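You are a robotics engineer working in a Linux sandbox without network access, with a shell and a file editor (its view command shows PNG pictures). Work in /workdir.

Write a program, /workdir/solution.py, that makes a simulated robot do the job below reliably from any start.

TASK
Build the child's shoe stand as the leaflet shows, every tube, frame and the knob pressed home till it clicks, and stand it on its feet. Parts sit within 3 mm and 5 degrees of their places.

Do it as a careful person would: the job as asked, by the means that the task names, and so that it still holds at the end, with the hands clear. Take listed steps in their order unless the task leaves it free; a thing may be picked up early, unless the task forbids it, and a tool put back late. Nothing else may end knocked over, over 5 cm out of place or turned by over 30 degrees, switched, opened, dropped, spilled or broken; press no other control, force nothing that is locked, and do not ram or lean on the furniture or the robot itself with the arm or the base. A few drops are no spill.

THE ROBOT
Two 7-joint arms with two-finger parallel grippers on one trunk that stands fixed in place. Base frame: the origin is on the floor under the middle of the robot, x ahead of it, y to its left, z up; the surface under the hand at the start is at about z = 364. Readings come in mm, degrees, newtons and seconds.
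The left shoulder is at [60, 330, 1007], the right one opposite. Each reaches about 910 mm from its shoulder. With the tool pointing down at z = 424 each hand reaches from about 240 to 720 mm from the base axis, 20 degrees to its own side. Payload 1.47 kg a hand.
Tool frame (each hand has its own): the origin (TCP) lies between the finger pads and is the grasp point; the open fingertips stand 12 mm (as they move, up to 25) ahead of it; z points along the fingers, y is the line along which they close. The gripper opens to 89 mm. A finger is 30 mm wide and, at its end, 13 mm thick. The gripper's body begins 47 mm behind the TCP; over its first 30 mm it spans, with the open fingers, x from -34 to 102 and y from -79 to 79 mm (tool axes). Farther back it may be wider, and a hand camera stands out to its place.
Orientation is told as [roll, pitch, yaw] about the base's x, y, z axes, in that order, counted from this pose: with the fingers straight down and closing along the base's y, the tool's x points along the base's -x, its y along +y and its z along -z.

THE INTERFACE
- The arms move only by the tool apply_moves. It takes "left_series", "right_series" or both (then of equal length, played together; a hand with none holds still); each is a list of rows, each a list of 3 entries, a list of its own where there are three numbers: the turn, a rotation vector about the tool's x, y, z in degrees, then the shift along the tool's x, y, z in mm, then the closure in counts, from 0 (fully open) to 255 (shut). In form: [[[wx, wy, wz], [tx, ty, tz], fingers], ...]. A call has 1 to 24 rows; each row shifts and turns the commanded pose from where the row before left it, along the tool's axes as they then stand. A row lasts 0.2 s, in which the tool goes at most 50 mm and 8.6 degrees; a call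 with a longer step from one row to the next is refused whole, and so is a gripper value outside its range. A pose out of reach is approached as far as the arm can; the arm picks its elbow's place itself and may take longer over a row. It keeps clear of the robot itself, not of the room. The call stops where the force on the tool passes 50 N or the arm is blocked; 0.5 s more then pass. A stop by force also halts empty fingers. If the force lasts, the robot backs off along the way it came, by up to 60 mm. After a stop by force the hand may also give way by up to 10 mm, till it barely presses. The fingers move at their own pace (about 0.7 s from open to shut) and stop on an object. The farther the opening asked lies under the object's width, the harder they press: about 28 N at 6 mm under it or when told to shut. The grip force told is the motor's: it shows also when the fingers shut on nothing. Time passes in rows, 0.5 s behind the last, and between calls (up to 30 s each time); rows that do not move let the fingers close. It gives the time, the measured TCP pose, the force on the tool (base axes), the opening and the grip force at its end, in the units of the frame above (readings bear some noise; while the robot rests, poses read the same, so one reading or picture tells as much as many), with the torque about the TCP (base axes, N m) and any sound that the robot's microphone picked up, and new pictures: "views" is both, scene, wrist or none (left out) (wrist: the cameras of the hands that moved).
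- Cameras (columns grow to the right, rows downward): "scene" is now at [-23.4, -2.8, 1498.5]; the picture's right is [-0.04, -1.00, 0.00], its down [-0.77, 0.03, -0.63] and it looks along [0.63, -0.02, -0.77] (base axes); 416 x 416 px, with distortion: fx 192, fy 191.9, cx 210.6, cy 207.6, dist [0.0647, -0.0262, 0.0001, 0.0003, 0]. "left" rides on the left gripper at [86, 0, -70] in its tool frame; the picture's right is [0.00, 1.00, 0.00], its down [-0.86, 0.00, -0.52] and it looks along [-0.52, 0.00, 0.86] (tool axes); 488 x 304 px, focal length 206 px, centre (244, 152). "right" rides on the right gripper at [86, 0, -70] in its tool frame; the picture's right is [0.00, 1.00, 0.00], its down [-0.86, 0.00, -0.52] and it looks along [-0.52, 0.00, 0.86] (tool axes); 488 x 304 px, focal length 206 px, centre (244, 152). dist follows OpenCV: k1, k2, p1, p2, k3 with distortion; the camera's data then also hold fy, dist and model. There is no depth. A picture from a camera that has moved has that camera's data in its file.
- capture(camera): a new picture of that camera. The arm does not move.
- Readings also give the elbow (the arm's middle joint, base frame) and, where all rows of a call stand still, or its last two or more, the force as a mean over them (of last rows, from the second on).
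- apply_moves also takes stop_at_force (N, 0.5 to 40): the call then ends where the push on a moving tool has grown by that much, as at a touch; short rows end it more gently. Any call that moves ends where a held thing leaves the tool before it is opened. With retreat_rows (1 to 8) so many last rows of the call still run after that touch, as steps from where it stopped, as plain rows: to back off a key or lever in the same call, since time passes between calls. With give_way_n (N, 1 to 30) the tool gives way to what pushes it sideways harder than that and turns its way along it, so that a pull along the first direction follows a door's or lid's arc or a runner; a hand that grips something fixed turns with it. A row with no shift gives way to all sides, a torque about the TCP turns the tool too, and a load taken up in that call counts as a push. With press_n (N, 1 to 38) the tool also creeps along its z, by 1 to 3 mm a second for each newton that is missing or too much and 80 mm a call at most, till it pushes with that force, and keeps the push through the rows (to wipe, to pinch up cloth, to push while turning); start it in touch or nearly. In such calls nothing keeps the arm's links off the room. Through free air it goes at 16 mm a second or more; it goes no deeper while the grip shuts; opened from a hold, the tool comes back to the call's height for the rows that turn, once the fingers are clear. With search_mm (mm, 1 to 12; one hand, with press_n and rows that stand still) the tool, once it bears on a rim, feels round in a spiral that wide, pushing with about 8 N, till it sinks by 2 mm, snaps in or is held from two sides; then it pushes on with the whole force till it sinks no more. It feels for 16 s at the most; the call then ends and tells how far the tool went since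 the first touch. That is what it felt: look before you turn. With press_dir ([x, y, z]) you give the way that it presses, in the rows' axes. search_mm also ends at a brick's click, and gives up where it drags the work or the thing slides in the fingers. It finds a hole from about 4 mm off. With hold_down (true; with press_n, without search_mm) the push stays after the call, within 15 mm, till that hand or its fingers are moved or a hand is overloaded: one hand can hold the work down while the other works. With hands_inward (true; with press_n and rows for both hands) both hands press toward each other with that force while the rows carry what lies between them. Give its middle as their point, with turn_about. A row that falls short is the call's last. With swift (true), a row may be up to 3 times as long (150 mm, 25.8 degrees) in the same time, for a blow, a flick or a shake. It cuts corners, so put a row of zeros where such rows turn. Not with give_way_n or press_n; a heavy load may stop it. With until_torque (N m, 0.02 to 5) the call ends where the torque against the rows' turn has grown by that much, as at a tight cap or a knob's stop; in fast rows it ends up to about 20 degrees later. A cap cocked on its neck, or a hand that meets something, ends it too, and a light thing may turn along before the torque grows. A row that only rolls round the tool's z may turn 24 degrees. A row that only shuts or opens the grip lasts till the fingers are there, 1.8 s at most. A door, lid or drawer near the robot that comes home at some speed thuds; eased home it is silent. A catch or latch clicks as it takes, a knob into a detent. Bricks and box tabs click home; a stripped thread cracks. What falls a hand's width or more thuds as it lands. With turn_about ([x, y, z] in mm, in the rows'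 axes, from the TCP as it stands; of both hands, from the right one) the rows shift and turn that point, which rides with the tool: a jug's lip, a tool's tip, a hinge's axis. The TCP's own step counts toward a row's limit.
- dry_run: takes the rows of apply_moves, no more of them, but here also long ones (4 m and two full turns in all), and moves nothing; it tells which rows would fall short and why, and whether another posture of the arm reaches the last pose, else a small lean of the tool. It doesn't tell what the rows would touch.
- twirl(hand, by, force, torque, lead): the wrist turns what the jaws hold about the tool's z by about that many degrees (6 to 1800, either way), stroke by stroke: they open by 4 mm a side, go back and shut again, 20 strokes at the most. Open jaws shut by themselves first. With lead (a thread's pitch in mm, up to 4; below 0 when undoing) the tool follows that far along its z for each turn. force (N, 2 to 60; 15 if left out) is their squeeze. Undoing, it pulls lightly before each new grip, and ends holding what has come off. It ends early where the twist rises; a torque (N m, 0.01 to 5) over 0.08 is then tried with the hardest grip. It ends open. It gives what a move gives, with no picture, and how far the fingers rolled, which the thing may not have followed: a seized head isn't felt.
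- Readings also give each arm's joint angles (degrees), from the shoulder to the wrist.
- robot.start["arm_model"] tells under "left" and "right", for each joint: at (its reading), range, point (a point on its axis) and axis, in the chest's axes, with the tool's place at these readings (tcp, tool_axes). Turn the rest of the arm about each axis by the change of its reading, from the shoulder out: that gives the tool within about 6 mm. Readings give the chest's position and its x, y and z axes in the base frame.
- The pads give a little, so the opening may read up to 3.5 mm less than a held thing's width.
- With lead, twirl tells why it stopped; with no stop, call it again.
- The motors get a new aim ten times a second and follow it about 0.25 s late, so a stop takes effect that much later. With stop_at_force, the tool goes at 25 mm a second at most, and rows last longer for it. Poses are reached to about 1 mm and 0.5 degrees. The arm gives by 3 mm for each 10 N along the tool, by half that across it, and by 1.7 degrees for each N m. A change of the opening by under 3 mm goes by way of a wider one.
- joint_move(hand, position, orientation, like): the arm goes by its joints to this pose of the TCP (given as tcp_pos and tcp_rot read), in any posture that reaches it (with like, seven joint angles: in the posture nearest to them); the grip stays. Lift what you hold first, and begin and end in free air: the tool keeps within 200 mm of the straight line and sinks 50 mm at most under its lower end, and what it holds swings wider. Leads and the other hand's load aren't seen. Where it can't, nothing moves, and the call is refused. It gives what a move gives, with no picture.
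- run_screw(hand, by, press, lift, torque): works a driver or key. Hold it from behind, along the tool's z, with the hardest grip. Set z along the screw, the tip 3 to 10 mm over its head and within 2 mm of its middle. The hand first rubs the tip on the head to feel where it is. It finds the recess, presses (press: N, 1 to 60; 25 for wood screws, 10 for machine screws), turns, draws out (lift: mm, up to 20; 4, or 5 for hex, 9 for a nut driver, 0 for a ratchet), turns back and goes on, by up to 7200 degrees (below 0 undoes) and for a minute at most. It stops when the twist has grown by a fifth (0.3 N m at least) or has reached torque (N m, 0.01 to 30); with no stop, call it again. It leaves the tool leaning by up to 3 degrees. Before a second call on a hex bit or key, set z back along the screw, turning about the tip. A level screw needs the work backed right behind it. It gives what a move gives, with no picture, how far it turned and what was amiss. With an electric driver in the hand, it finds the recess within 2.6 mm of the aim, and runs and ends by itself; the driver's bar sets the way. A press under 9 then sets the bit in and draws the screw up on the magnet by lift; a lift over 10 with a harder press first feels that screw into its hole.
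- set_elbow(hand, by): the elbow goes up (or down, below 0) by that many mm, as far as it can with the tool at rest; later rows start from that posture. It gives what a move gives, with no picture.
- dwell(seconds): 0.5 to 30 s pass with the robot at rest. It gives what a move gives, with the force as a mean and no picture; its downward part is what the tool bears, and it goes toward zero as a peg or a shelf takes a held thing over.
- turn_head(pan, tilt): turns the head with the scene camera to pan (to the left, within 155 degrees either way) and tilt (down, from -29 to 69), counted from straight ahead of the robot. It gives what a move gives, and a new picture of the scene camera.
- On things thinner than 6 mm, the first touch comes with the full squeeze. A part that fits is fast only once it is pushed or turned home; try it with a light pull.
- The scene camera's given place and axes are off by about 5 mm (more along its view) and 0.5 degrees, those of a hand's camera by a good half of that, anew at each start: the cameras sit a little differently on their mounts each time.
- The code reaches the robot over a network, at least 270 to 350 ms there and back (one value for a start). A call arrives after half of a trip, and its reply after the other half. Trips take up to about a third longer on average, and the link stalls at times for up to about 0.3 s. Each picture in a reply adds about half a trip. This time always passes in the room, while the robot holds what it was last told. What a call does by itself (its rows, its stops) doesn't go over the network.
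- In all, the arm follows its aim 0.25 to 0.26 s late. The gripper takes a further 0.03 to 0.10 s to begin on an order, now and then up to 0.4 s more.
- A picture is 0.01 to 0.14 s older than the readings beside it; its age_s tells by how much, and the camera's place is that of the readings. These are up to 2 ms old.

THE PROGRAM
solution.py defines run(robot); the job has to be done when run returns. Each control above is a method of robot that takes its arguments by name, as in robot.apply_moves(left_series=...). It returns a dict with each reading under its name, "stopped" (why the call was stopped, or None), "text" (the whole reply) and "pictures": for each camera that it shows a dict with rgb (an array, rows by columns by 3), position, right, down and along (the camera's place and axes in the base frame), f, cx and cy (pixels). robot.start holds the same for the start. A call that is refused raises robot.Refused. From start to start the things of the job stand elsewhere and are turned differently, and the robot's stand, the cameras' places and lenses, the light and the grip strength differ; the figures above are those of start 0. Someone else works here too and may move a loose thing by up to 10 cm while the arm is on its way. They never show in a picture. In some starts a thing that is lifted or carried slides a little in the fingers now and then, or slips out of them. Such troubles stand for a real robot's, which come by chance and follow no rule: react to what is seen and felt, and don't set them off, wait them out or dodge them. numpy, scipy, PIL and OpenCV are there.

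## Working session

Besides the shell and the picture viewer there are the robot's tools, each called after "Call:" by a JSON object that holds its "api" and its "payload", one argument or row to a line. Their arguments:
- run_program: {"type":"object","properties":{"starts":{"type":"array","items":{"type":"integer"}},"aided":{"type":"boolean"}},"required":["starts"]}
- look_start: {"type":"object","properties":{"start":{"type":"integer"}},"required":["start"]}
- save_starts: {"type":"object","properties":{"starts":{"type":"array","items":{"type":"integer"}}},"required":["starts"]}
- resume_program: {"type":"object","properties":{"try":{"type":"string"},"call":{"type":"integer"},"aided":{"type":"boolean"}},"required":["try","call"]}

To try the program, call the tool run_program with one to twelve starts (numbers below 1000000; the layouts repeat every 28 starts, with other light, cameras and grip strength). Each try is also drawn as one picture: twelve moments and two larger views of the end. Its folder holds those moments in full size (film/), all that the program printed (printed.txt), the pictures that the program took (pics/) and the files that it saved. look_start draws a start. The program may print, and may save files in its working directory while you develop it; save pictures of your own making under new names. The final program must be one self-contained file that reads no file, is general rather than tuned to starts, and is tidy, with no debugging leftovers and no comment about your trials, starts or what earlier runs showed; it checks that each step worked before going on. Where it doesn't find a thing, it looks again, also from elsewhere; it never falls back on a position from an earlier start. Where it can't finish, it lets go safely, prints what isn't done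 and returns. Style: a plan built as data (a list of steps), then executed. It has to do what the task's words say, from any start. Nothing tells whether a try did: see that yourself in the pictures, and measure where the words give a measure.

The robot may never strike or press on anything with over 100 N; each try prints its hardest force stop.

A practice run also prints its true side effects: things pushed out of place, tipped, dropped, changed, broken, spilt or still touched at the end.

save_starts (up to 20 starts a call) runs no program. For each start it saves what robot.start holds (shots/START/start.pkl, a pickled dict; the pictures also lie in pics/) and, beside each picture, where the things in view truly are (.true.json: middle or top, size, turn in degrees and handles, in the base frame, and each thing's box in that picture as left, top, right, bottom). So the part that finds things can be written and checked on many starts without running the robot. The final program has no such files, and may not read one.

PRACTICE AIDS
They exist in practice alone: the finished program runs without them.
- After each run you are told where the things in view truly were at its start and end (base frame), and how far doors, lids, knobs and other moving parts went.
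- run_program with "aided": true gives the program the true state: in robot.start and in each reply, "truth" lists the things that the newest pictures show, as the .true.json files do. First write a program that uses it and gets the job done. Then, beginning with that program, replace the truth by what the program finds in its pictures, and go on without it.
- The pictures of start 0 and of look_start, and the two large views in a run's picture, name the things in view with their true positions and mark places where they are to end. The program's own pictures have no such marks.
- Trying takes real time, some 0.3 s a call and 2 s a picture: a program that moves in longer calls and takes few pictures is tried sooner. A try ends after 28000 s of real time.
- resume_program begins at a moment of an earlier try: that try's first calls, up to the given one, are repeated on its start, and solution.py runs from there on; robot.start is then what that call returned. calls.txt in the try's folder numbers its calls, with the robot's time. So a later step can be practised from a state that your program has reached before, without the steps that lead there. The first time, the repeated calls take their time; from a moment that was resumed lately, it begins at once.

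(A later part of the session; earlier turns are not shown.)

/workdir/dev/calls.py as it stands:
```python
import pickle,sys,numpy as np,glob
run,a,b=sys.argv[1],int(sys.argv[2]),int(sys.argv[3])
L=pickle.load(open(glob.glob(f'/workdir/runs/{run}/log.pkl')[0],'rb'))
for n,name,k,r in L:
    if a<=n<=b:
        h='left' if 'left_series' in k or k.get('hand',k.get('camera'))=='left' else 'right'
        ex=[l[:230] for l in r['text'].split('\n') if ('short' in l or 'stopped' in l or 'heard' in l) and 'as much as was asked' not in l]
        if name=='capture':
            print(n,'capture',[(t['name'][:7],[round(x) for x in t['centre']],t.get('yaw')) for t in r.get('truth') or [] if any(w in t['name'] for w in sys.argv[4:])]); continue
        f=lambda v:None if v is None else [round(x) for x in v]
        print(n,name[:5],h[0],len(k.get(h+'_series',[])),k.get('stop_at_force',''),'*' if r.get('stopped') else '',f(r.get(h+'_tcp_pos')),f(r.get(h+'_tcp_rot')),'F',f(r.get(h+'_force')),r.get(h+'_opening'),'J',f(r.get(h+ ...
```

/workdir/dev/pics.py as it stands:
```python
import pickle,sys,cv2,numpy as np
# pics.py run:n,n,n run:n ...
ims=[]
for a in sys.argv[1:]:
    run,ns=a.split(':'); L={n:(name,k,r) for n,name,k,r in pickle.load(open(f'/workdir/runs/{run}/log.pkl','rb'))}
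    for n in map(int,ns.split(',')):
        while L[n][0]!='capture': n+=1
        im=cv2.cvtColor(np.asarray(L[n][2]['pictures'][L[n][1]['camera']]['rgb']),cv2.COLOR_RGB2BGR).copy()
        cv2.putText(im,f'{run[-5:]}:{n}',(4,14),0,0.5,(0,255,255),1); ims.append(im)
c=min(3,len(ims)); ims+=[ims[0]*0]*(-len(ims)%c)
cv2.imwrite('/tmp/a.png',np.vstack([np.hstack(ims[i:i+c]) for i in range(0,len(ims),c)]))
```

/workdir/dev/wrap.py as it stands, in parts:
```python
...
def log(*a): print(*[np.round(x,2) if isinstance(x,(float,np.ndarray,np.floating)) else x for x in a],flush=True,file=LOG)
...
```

Call:
{"api": "run_program", "payload": {
  "starts": [50020,50021,50022,50024,50026,50029,50032,50033,50034,50035,50036,50037],
  "aided": true
}}

```text
start 50020: the program ran to its end; ended at 377 s after 198 calls; force stops 0; side effects: none; picture: runs/022_start50020/film.png
truly, at the start (base frame, mm): blue side frame middle [686.0, 11.0, 750.0], turned -95.0 degrees; shelf tube middle [674.0, 204.0, 815.0], turned -87.0 degrees; shelf tube middle [672.0, 251.0, 815.0], turned -87.0 degrees; shelf tube middle [670.0, 298.0, 815.0], turned -87.0 degrees; shelf tube middle [667.0, 345.0, 815.0], turned -87.0 degrees; handrail tube middle [665.0, 392.0, 815.0], turned -87.0 degrees; white middle frame middle [852.0, 239.0, 755.0], turned -95.0 degrees; shelf tube middle [669.0, -178.0, 815.0], turned -93.0 degrees; shelf tube middle [667.0, -225.0, 815.0], turned -93.0 degrees; shelf tube middle [664.0, -272.0, 815.0], turned -93.0 degrees; shelf tube middle [661.0, -319.0, 815.0], turned -93.0 degrees; handrail tube middle [659.0, -366.0, 815.0], turned -93.0 degrees; red side frame middle [815.0, -240.0, 755.0], turned -95.0 degrees; hanging knob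 middle [598.0, -258.0, 782.0], turned -128.0 degrees
truly, at the end (base frame, mm): blue side frame middle [646.0, -6.0, 750.0], turned 180.0 degrees; shelf tube middle [726.0, -54.0, 818.0], turned -179.0 degrees; shelf tube middle [726.0, 42.0, 818.0], turned -173.0 degrees; shelf tube middle [611.0, -54.0, 818.0], turned 176.0 degrees; shelf tube middle [611.0, 42.0, 818.0], turned -177.0 degrees; handrail tube middle [536.0, -6.0, 818.0], turned -125.0 degrees; white middle frame middle [646.0, -6.0, 891.0], turned -180.0 degrees; shelf tube middle [726.0, 42.0, 964.0], turned -121.0 degrees; shelf tube middle [667.0, -225.0, 815.0], turned -93.0 degrees; shelf tube middle [664.0, -272.0, 815.0], turned -93.0 degrees; shelf tube middle [661.0, -319.0, 815.0], turned -93.0 degrees; handrail tube middle [659.0, -366.0, 815.0], turned -93.0 degrees; red side frame middle [815.0, -240.0, 755.0], turned -95.0 degrees; hanging knob middle [598.0, -258.0, 782.0], turned -128.0 degrees; leaflet middle [1060.0, 5.0, 873.0], turned -90.0 degrees; parts board middle [639.0, 296.0, 753.0], turned -87.0 degrees
The shoe stand is built and stands on its feet.

start 50021: the program ran to its end; ended at 447 s after 193 calls; force stops 0; side effects: none; picture: runs/022_start50021/film.png
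truly, at the start (base frame, mm): blue side frame middle [681.0, 7.0, 750.0], turned -90.0 degrees; shelf tube middle [640.0, 204.0, 815.0], turned -95.0 degrees; shelf tube middle [644.0, 251.0, 815.0], turned -95.0 degrees; shelf tube middle [648.0, 298.0, 815.0], turned -95.0 degrees; shelf tube middle [652.0, 345.0, 815.0], turned -95.0 degrees; handrail tube middle [656.0, 391.0, 815.0], turned -95.0 degrees; white middle frame middle [828.0, 247.0, 755.0], turned -90.0 degrees; shelf tube middle [667.0, -180.0, 815.0], turned -90.0 degrees; shelf tube middle [667.0, -227.0, 815.0], turned -90.0 degrees; shelf tube middle [667.0, -274.0, 815.0], turned -90.0 degrees; shelf tube middle [666.0, -321.0, 815.0], turned -90.0 degrees; handrail tube middle [666.0, -368.0, 815.0], turned -90.0 degrees; red side frame middle [830.0, -233.0, 755.0], turned -90.0 degrees; hanging knob middle [602.0, -314.0, 782.0], turned 179.0 degrees
truly, at the end (base frame, mm): blue side frame middle [650.0, 0.0, 750.0], turned 178.0 degrees; shelf tube middle [728.0, -50.0, 818.0], turned 180.0 degrees; shelf tube middle [731.0, 46.0, 818.0], turned -174.0 degrees; shelf tube middle [613.0, -47.0, 818.0], turned 175.0 degrees; shelf tube middle [616.0, 49.0, 818.0], turned -177.0 degrees; handrail tube middle [539.0, 3.0, 818.0], turned -125.0 degrees; white middle frame middle [764.0, 155.0, 766.0], turned -130.0 degrees; shelf tube middle [667.0, -180.0, 815.0], turned -90.0 degrees; shelf tube middle [667.0, -227.0, 815.0], turned -90.0 degrees; shelf tube middle [667.0, -274.0, 815.0], turned -90.0 degrees; shelf tube middle [666.0, -321.0, 815.0], turned -90.0 degrees; handrail tube middle [666.0, -368.0, 815.0], turned -90.0 degrees; red side frame middle [830.0, -233.0,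 755.0], turned -90.0 degrees; hanging knob middle [602.0, -314.0, 782.0], turned 179.0 degrees; parts board middle [617.0, 300.0, 753.0], turned -95.0 degrees; parts board middle [637.0, -274.0, 753.0], turned -90.0 degrees
Stopped: no way was found for the white frame. Not done: press the white frame on; press a lower shelf tube into the white frame; press the other lower shelf tube into the white frame.

start 50022: the program ran to its end; ended at 498 s after 269 calls; force stops 0; side effects: none; picture: runs/022_start50022/film.png
truly, at the start (base frame, mm): blue side frame middle [681.0, -8.0, 750.0], turned 176.0 degrees; shelf tube middle [664.0, 198.0, 815.0], turned -89.0 degrees; shelf tube middle [663.0, 245.0, 815.0], turned -89.0 degrees; shelf tube middle [662.0, 292.0, 815.0], turned -89.0 degrees; shelf tube middle [660.0, 339.0, 815.0], turned -89.0 degrees; handrail tube middle [659.0, 386.0, 815.0], turned -89.0 degrees; white middle frame middle [859.0, 272.0, 755.0], turned 89.0 degrees; shelf tube middle [671.0, -194.0, 815.0], turned -87.0 degrees; shelf tube middle [673.0, -241.0, 815.0], turned -87.0 degrees; shelf tube middle [675.0, -288.0, 815.0], turned -87.0 degrees; shelf tube middle [678.0, -335.0, 815.0], turned -87.0 degrees; handrail tube middle [680.0, -382.0, 815.0], turned -87.0 degrees; red side frame middle [823.0, -270.0, 755.0], turned 92.0 degrees; hanging knob middle [598.0, -202.0, 782.0], turned -22.0 degrees; parts board middle [645.0, -290.0, 753.0], turned -87.0 degrees
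truly, at the end (base frame, mm): blue side frame middle [648.0, 4.0, 750.0], turned 179.0 degrees; shelf tube middle [727.0, -45.0, 818.0], turned 180.0 degrees; shelf tube middle [729.0, 51.0, 818.0], turned -173.0 degrees; shelf tube middle [612.0, -43.0, 818.0], turned 176.0 degrees; shelf tube middle [614.0, 53.0, 818.0], turned -176.0 degrees; handrail tube middle [538.0, 6.0, 818.0], turned -124.0 degrees; white middle frame middle [648.0, 4.0, 891.0], turned 179.0 degrees; shelf tube middle [729.0, 51.0, 964.0], turned -120.0 degrees; shelf tube middle [727.0, -45.0, 964.0], turned -127.0 degrees; shelf tube middle [614.0, 53.0, 964.0], turned 180.0 degrees; shelf tube middle [678.0, -335.0, 815.0], turned -87.0 degrees; handrail tube middle [680.0, -382.0, 815.0], turned -87.0 degrees; red side frame middle [823.0, -270.0, 755.0], turned 92.0 degrees; hanging knob middle [598.0, -202.0, 782.0], turned -22.0 degrees; parts board middle [631.0, 291.0, 753.0], turned -89.0 degrees; parts board middle [645.0, -290.0, 753.0], turned -87.0 degrees
The shoe stand is built and stands on its feet.

start 50024: the program ran to its end; ended at 655 s after 347 calls; force stops 0; side effects: none; picture: runs/022_start50024/film.png
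truly, at the start (base frame, mm): blue side frame middle [632.0, -2.0, 750.0], turned -95.0 degrees; shelf tube middle [655.0, 182.0, 815.0], turned -85.0 degrees; shelf tube middle [651.0, 228.0, 815.0], turned -85.0 degrees; shelf tube middle [648.0, 275.0, 815.0], turned -85.0 degrees; shelf tube middle [644.0, 322.0, 815.0], turned -85.0 degrees; handrail tube middle [640.0, 369.0, 815.0], turned -85.0 degrees; white middle frame middle [824.0, 362.0, 755.0], turned -109.0 degrees; shelf tube middle [652.0, -191.0, 815.0], turned -77.0 degrees; shelf tube middle [663.0, -237.0, 815.0], turned -77.0 degrees; shelf tube middle [674.0, -283.0, 815.0], turned -77.0 degrees; shelf tube middle [684.0, -329.0, 815.0], turned -77.0 degrees; handrail tube middle [695.0, -374.0, 815.0], turned -77.0 degrees; red side frame middle [861.0, -245.0, 755.0], turned 90.0 degrees; hanging knob middle [634.0, -279.0, 782.0], turned 23.0 degrees
truly, at the end (base frame, mm): blue side frame middle [650.0, 1.0, 750.0], turned 180.0 degrees; shelf tube middle [729.0, -47.0, 818.0], turned -180.0 degrees; shelf tube middle [730.0, 49.0, 818.0], turned -173.0 degrees; shelf tube middle [614.0, -47.0, 818.0], turned 175.0 degrees; shelf tube middle [615.0, 49.0, 818.0], turned -177.0 degrees; handrail tube middle [539.0, 2.0, 818.0], turned -124.0 degrees; white middle frame middle [650.0, 1.0, 891.0], turned 180.0 degrees; shelf tube middle [730.0, 49.0, 964.0], turned -121.0 degrees; shelf tube middle [729.0, -47.0, 964.0], turned -128.0 degrees; shelf tube middle [615.0, 49.0, 964.0], turned -116.0 degrees; shelf tube middle [614.0, -47.0, 964.0], turned -14.0 degrees; handrail tube middle [695.0, -374.0, 815.0], turned -77.0 degrees; red side frame middle [861.0, -245.0, 755.0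], turned 90.0 degrees; hanging knob middle [634.0, -279.0, 782.0], turned 23.0 degrees; parts board middle [644.0, -290.0, 753.0], turned -77.0 degrees; parts board middle [620.0, 272.0, 753.0], turned -85.0 degrees
The shoe stand is built and stands on its feet.

start 50026: the program ran to its end; ended at 737 s after 392 calls; force stops 0; side effects: none; picture: runs/022_start50026/film.png
truly, at the start (base frame, mm): blue side frame middle [660.0, 5.0, 750.0], turned -90.0 degrees; shelf tube middle [673.0, 205.0, 815.0], turned -82.0 degrees; shelf tube middle [667.0, 251.0, 815.0], turned -82.0 degrees; shelf tube middle [661.0, 298.0, 815.0], turned -82.0 degrees; shelf tube middle [654.0, 345.0, 815.0], turned -82.0 degrees; handrail tube middle [648.0, 391.0, 815.0], turned -82.0 degrees; white middle frame middle [808.0, 245.0, 755.0], turned -90.0 degrees; shelf tube middle [660.0, -181.0, 815.0], turned -90.0 degrees; shelf tube middle [660.0, -228.0, 815.0], turned -90.0 degrees; shelf tube middle [660.0, -275.0, 815.0], turned -90.0 degrees; shelf tube middle [660.0, -322.0, 815.0], turned -90.0 degrees; handrail tube middle [660.0, -369.0, 815.0], turned -90.0 degrees; red side frame middle [864.0, -335.0, 755.0], turned 164.0 degrees; hanging knob middle [592.0, -305.0, 782.0], turned 73.0 degrees
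truly, at the end (base frame, mm): blue side frame middle [649.0, -1.0, 750.0], turned -179.0 degrees; shelf tube middle [730.0, -48.0, 818.0], turned -179.0 degrees; shelf tube middle [615.0, -50.0, 818.0], turned 177.0 degrees; shelf tube middle [613.0, 46.0, 818.0], turned -175.0 degrees; handrail tube middle [539.0, -4.0, 818.0], turned -123.0 degrees; white middle frame middle [649.0, -1.0, 891.0], turned -179.0 degrees; shelf tube middle [728.0, 48.0, 964.0], turned -102.0 degrees; shelf tube middle [730.0, -48.0, 964.0], turned -127.0 degrees; shelf tube middle [613.0, 46.0, 964.0], turned -116.0 degrees; shelf tube middle [615.0, -50.0, 964.0], turned -123.0 degrees; handrail tube middle [617.0, -160.0, 776.0], turned -180.0 degrees; red side frame middle [864.0, -335.0, 755.0], turned 164.0 degrees; hanging knob middle [592.0, -305.0, 782.0], turned 73.0 degrees; parts board middle [631.0, 294.0, 753.0], turned -82.0 degrees; parts board middle [630.0, -275.0, 753.0], turned -90.0 degrees
The shoe stand is built and stands on its feet.

start 50029: the program ran to its end; ended at 829 s after 389 calls; force stops 0; side effects: none; picture: runs/022_start50029/film.png
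truly, at the start (base frame, mm): blue side frame middle [673.0, 4.0, 750.0], turned -87.0 degrees; shelf tube middle [634.0, 197.0, 815.0], turned -99.0 degrees; shelf tube middle [641.0, 243.0, 815.0], turned -99.0 degrees; shelf tube middle [649.0, 289.0, 815.0], turned -99.0 degrees; shelf tube middle [656.0, 336.0, 815.0], turned -99.0 degrees; handrail tube middle [664.0, 382.0, 815.0], turned -99.0 degrees; white middle frame middle [806.0, 253.0, 755.0], turned -87.0 degrees; shelf tube middle [654.0, -182.0, 815.0], turned -87.0 degrees; shelf tube middle [657.0, -229.0, 815.0], turned -87.0 degrees; shelf tube middle [659.0, -276.0, 815.0], turned -87.0 degrees; shelf tube middle [662.0, -323.0, 815.0], turned -87.0 degrees; handrail tube middle [664.0, -370.0, 815.0], turned -87.0 degrees; red side frame middle [836.0, -226.0, 755.0], turned -87.0 degrees; hanging knob middle [625.0, -329.0, 782.0], turned -91.0 degrees
truly, at the end (base frame, mm): blue side frame middle [647.0, 6.0, 750.0], turned 180.0 degrees; shelf tube middle [727.0, -42.0, 818.0], turned -179.0 degrees; shelf tube middle [612.0, -42.0, 818.0], turned 176.0 degrees; shelf tube middle [612.0, 54.0, 818.0], turned -179.0 degrees; handrail tube middle [537.0, 6.0, 818.0], turned -124.0 degrees; white middle frame middle [647.0, 6.0, 891.0], turned 180.0 degrees; shelf tube middle [727.0, 54.0, 964.0], turned -120.0 degrees; shelf tube middle [792.0, 19.0, 747.0], turned -51.0 degrees; shelf tube middle [612.0, 54.0, 964.0], turned -115.0 degrees; shelf tube middle [612.0, -42.0, 964.0], turned -125.0 degrees; handrail tube middle [537.0, 6.0, 964.0], turned -55.0 degrees; red side frame middle [773.0, -221.0, 755.0], turned -88.0 degrees; hanging knob middle [625.0, -329.0, 782.0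], turned -91.0 degrees; parts board middle [619.0, 294.0, 753.0], turned -99.0 degrees; parts board middle [629.0, -277.0, 753.0], turned -87.0 degrees
Stopped: no way was found for the red frame. Not done: press the red frame on.

start 50032: the program ran to its end; ended at 824 s after 394 calls; force stops 0; side effects: kidrack end on the floor; kidrack knob on the floor; picture: runs/022_start50032/film.png
truly, at the start (base frame, mm): blue side frame middle [663.0, 40.0, 750.0], turned -85.0 degrees; shelf tube middle [646.0, 242.0, 815.0], turned -86.0 degrees; shelf tube middle [643.0, 288.0, 815.0], turned -86.0 degrees; shelf tube middle [639.0, 335.0, 815.0], turned -86.0 degrees; shelf tube middle [636.0, 382.0, 815.0], turned -86.0 degrees; handrail tube middle [633.0, 429.0, 815.0], turned -86.0 degrees; white middle frame middle [830.0, 357.0, 755.0], turned 107.0 degrees; shelf tube middle [671.0, -135.0, 815.0], turned -91.0 degrees; shelf tube middle [671.0, -182.0, 815.0], turned -91.0 degrees; shelf tube middle [670.0, -229.0, 815.0], turned -91.0 degrees; shelf tube middle [670.0, -276.0, 815.0], turned -91.0 degrees; handrail tube middle [669.0, -323.0, 815.0], turned -91.0 degrees; red side frame middle [833.0, -185.0, 755.0], turned -85.0 degrees; hanging knob middle [601.0, -126.0, 782.0], turned 94.0 degrees
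truly, at the end (base frame, mm): blue side frame middle [645.0, 42.0, 750.0], turned -179.0 degrees; shelf tube middle [725.0, -5.0, 818.0], turned -176.0 degrees; shelf tube middle [724.0, 91.0, 818.0], turned -170.0 degrees; shelf tube middle [610.0, -7.0, 818.0], turned 178.0 degrees; shelf tube middle [609.0, 89.0, 818.0], turned -173.0 degrees; handrail tube middle [535.0, 40.0, 818.0], turned -121.0 degrees; white middle frame middle [645.0, 42.0, 891.0], turned -179.0 degrees; shelf tube middle [724.0, 91.0, 964.0], turned 2.0 degrees; shelf tube middle [725.0, -5.0, 964.0], turned -126.0 degrees; shelf tube middle [598.0, -66.0, 747.0], turned -120.0 degrees; shelf tube middle [610.0, -7.0, 964.0], turned -122.0 degrees; handrail tube middle [535.0, 40.0, 964.0], turned -52.0 degrees; red side frame middle [152.0, -248.0, 45.0], turned -63.0 degrees; parts board middle [609.0, 333.0, 753.0], turned -86.0 degrees
Stopped: no way was found for the red frame. Not done: press the red frame on.

start 50033: the program ran to its end; ended at 593 s after 280 calls; force stops 0; side effects: none; picture: runs/022_start50033/film.png
truly, at the start (base frame, mm): blue side frame middle [656.0, 9.0, 750.0], turned -83.0 degrees; shelf tube middle [650.0, 196.0, 815.0], turned -89.0 degrees; shelf tube middle [649.0, 243.0, 815.0], turned -89.0 degrees; shelf tube middle [648.0, 290.0, 815.0], turned -89.0 degrees; shelf tube middle [647.0, 337.0, 815.0], turned -89.0 degrees; handrail tube middle [646.0, 384.0, 815.0], turned -89.0 degrees; white middle frame middle [793.0, 285.0, 755.0], turned 91.0 degrees; shelf tube middle [656.0, -182.0, 815.0], turned -86.0 degrees; shelf tube middle [659.0, -229.0, 815.0], turned -86.0 degrees; shelf tube middle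 [663.0, -276.0, 815.0], turned -86.0 degrees; shelf tube middle [666.0, -323.0, 815.0], turned -86.0 degrees; handrail tube middle [669.0, -369.0, 815.0], turned -86.0 degrees; red side frame middle [834.0, -340.0, 755.0], turned 83.0 degrees; hanging knob middle [595.0, -210.0, 782.0], turned -86.0 degrees
truly, at the end (base frame, mm): blue side frame middle [644.0, 5.0, 750.0], turned 179.0 degrees; shelf tube middle [723.0, -44.0, 818.0], turned -180.0 degrees; shelf tube middle [724.0, 52.0, 818.0], turned -173.0 degrees; shelf tube middle [608.0, -43.0, 818.0], turned 175.0 degrees; shelf tube middle [609.0, 53.0, 818.0], turned -178.0 degrees; handrail tube middle [533.0, 6.0, 818.0], turned -124.0 degrees; white middle frame middle [644.0, 5.0, 891.0], turned 179.0 degrees; shelf tube middle [724.0, 52.0, 964.0], turned -120.0 degrees; shelf tube middle [723.0, -44.0, 964.0], turned -127.0 degrees; shelf tube middle [609.0, 53.0, 964.0], turned -118.0 degrees; shelf tube middle [608.0, -43.0, 964.0], turned -122.0 degrees; handrail tube middle [533.0, 6.0, 964.0], turned -55.0 degrees; red side frame middle [672.0, -238.0, 781.0], turned 168.0 degrees; hanging knob middle [595.0, -211.0, 782.0], turned -85.0 degrees; parts board middle [618.0, 289.0, 753.0], turned -89.0 degrees; parts board middle [633.0, -278.0, 753.0], turned -86.0 degrees
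Stopped: no way was found for the red frame. Not done: press the red frame on; press the knob on.

start 50034: the program ran to its end; ended at 532 s after 299 calls; force stops 0; side effects: none; picture: runs/022_start50034/film.png
truly, at the start (base frame, mm): blue side frame middle [694.0, -77.0, 750.0], turned -92.0 degrees; shelf tube middle [662.0, 102.0, 815.0], turned -93.0 degrees; shelf tube middle [665.0, 148.0, 815.0], turned -93.0 degrees; shelf tube middle [667.0, 195.0, 815.0], turned -93.0 degrees; shelf tube middle [670.0, 242.0, 815.0], turned -93.0 degrees; handrail tube middle [672.0, 289.0, 815.0], turned -93.0 degrees; white middle frame middle [850.0, 158.0, 755.0], turned -92.0 degrees; shelf tube middle [656.0, -273.0, 815.0], turned -84.0 degrees; shelf tube middle [660.0, -319.0, 815.0], turned -84.0 degrees; shelf tube middle [665.0, -366.0, 815.0], turned -84.0 degrees; shelf tube middle [670.0, -413.0, 815.0], turned -84.0 degrees; handrail tube middle [675.0, -460.0, 815.0], turned -84.0 degrees; red side frame middle [835.0, -321.0, 755.0], turned -92.0 degrees; hanging knob middle [593.0, -375.0, 782.0], turned 142.0 degrees; parts board middle [635.0, -369.0, 753.0], turned -84.0 degrees
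truly, at the end (base frame, mm): blue side frame middle [658.0, -21.0, 750.0], turned 173.0 degrees; shelf tube middle [731.0, -79.0, 818.0], turned 171.0 degrees; shelf tube middle [743.0, 16.0, 818.0], turned 178.0 degrees; shelf tube middle [617.0, -64.0, 818.0], turned 167.0 degrees; shelf tube middle [629.0, 31.0, 818.0], turned 173.0 degrees; handrail tube middle [549.0, -7.0, 818.0], turned -134.0 degrees; white middle frame middle [658.0, -21.0, 891.0], turned 173.0 degrees; shelf tube middle [743.0, 16.0, 964.0], turned -130.0 degrees; shelf tube middle [731.0, -79.0, 964.0], turned -137.0 degrees; shelf tube middle [629.0, 31.0, 964.0], turned -125.0 degrees; shelf tube middle [617.0, -64.0, 964.0], turned -133.0 degrees; handrail tube middle [549.0, -7.0, 964.0], turned -66.0 degrees; red side frame middle [658.0, -21.0, 1037.0], turned 173.0 degrees; hanging knob middle [736.0, -244.0, 755.0], turned -169.0 degrees; parts board middle [635.0, -369.0, 753.0], turned -84.0 degrees
Stopped: the knob is out of reach. Not done: press the knob on.

start 50035: the program ran to its end; ended at 653 s after 364 calls; force stops 0; side effects: kidrack knob on the floor; picture: runs/022_start50035/film.png
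truly, at the start (base frame, mm): blue side frame middle [705.0, -78.0, 750.0], turned -88.0 degrees; shelf tube middle [660.0, 97.0, 815.0], turned -88.0 degrees; shelf tube middle [658.0, 144.0, 815.0], turned -88.0 degrees; shelf tube middle [656.0, 191.0, 815.0], turned -88.0 degrees; shelf tube middle [655.0, 238.0, 815.0], turned -88.0 degrees; handrail tube middle [653.0, 285.0, 815.0], turned -88.0 degrees; white middle frame middle [846.0, 167.0, 755.0], turned -88.0 degrees; shelf tube middle [663.0, -275.0, 815.0], turned -88.0 degrees; shelf tube middle [664.0, -322.0, 815.0], turned -88.0 degrees; shelf tube middle [665.0, -368.0, 815.0], turned -88.0 degrees; shelf tube middle [666.0, -415.0, 815.0], turned -88.0 degrees; handrail tube middle [668.0, -462.0, 815.0], turned -88.0 degrees; red side frame middle [859.0, -313.0, 755.0], turned -88.0 degrees; hanging knob middle [620.0, -452.0, 782.0], turned -12.0 degrees
truly, at the end (base frame, mm): blue side frame middle [648.0, -39.0, 750.0], turned 180.0 degrees; shelf tube middle [727.0, -87.0, 818.0], turned 178.0 degrees; shelf tube middle [728.0, 9.0, 818.0], turned -176.0 degrees; shelf tube middle [612.0, -87.0, 818.0], turned 173.0 degrees; shelf tube middle [613.0, 9.0, 818.0], turned 180.0 degrees; handrail tube middle [538.0, -38.0, 818.0], turned -128.0 degrees; white middle frame middle [648.0, -39.0, 891.0], turned 180.0 degrees; shelf tube middle [728.0, 9.0, 964.0], turned -123.0 degrees; shelf tube middle [727.0, -87.0, 964.0], turned -130.0 degrees; shelf tube middle [613.0, 9.0, 964.0], turned -119.0 degrees; shelf tube middle [612.0, -87.0, 964.0], turned -127.0 degrees; handrail tube middle [538.0, -39.0, 964.0], turned -59.0 degrees; red side frame middle [648.0, -39.0, 1037.0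], turned 180.0 degrees; parts board middle [635.0, -369.0, 753.0], turned -88.0 degrees
Stopped: the knob is out of reach. Not done: press the knob on; stand it on its feet.

start 50036: the program ran to its end; ended at 531 s after 301 calls; force stops 0; side effects: none; picture: runs/022_start50036/film.png
truly, at the start (base frame, mm): blue side frame middle [671.0, 3.0, 750.0], turned -90.0 degrees; shelf tube middle [651.0, 175.0, 815.0], turned -88.0 degrees; shelf tube middle [650.0, 222.0, 815.0], turned -88.0 degrees; shelf tube middle [648.0, 269.0, 815.0], turned -88.0 degrees; shelf tube middle [647.0, 316.0, 815.0], turned -88.0 degrees; handrail tube middle [646.0, 363.0, 815.0], turned -88.0 degrees; white middle frame middle [820.0, 243.0, 755.0], turned -90.0 degrees; shelf tube middle [678.0, -177.0, 815.0], turned -95.0 degrees; shelf tube middle [674.0, -223.0, 815.0], turned -95.0 degrees; shelf tube middle [671.0, -270.0, 815.0], turned -95.0 degrees; shelf tube middle [667.0, -317.0, 815.0], turned -95.0 degrees; handrail tube middle [663.0, -364.0, 815.0], turned -95.0 degrees; red side frame middle [844.0, -315.0, 755.0], turned -101.0 degrees; hanging knob middle [600.0, -360.0, 782.0], turned -34.0 degrees
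truly, at the end (base frame, mm): blue side frame middle [680.0, -61.0, 865.0], turned -73.0 degrees; shelf tube middle [756.0, -97.0, 785.0], turned 91.0 degrees; shelf tube middle [740.0, -2.0, 785.0], turned -80.0 degrees; shelf tube middle [756.0, -97.0, 900.0], turned 99.0 degrees; shelf tube middle [740.0, -3.0, 900.0], turned -80.0 degrees; handrail tube middle [748.0, -50.0, 975.0], turned -80.0 degrees; white middle frame middle [820.0, -38.0, 865.0], turned -71.0 degrees; shelf tube middle [884.0, 22.0, 785.0], turned -80.0 degrees; shelf tube middle [900.0, -73.0, 785.0], turned -80.0 degrees; shelf tube middle [884.0, 22.0, 900.0], turned -80.0 degrees; handrail tube middle [892.0, -26.0, 975.0], turned -80.0 degrees; red side frame middle [963.0, -14.0, 865.0], turned 89.0 degrees; parts board middle [618.0, 268.0, 753.0], turned -88.0 degrees; parts board middle [641.0, -268.0, 753.0], turned -94.0 degrees
The shoe stand is built and stands on its feet.

start 50037: the program ran to its end; ended at 886 s after 518 calls; force stops 0; side effects: none; picture: runs/022_start50037/film.png
truly, at the start (base frame, mm): blue side frame middle [631.0, -15.0, 750.0], turned -93.0 degrees; shelf tube middle [643.0, 203.0, 815.0], turned -84.0 degrees; shelf tube middle [638.0, 250.0, 815.0], turned -84.0 degrees; shelf tube middle [632.0, 297.0, 815.0], turned -84.0 degrees; shelf tube middle [627.0, 344.0, 815.0], turned -84.0 degrees; handrail tube middle [622.0, 390.0, 815.0], turned -84.0 degrees; white middle frame middle [791.0, 217.0, 755.0], turned -93.0 degrees; shelf tube middle [642.0, -192.0, 815.0], turned -75.0 degrees; shelf tube middle [654.0, -238.0, 815.0], turned -75.0 degrees; shelf tube middle [666.0, -283.0, 815.0], turned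 -75.0 degrees; shelf tube middle [678.0, -329.0, 815.0], turned -75.0 degrees; handrail tube middle [690.0, -374.0, 815.0], turned -75.0 degrees; red side frame middle [837.0, -237.0, 755.0], turned 95.0 degrees; hanging knob middle [610.0, -235.0, 782.0], turned 84.0 degrees
truly, at the end (base frame, mm): blue side frame middle [626.0, -11.0, 750.0], turned -169.0 degrees; shelf tube middle [714.0, -42.0, 818.0], turned -169.0 degrees; shelf tube middle [695.0, 52.0, 818.0], turned -164.0 degrees; shelf tube middle [601.0, -65.0, 818.0], turned -174.0 degrees; shelf tube middle [582.0, 29.0, 818.0], turned -170.0 degrees; handrail tube middle [518.0, -33.0, 818.0], turned -113.0 degrees; white middle frame middle [626.0, -11.0, 891.0], turned -169.0 degrees; shelf tube middle [695.0, 52.0, 964.0], turned -109.0 degrees; shelf tube middle [714.0, -42.0, 964.0], turned -115.0 degrees; shelf tube middle [582.0, 29.0, 964.0], turned -104.0 degrees; shelf tube middle [601.0, -65.0, 964.0], turned -109.0 degrees; handrail tube middle [518.0, -33.0, 964.0], turned -42.0 degrees; red side frame middle [626.0, -11.0, 1037.0], turned -169.0 degrees; hanging knob middle [716.0, -158.0, 755.0], turned 92.0 degrees; parts board middle [603.0, 293.0, 753.0], turned -84.0 degrees; parts board middle [636.0, -291.0, 753.0], turned -75.0 degrees
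Stopped: the knob did not click home. Not done: press the knob on; stand it on its feet.
```

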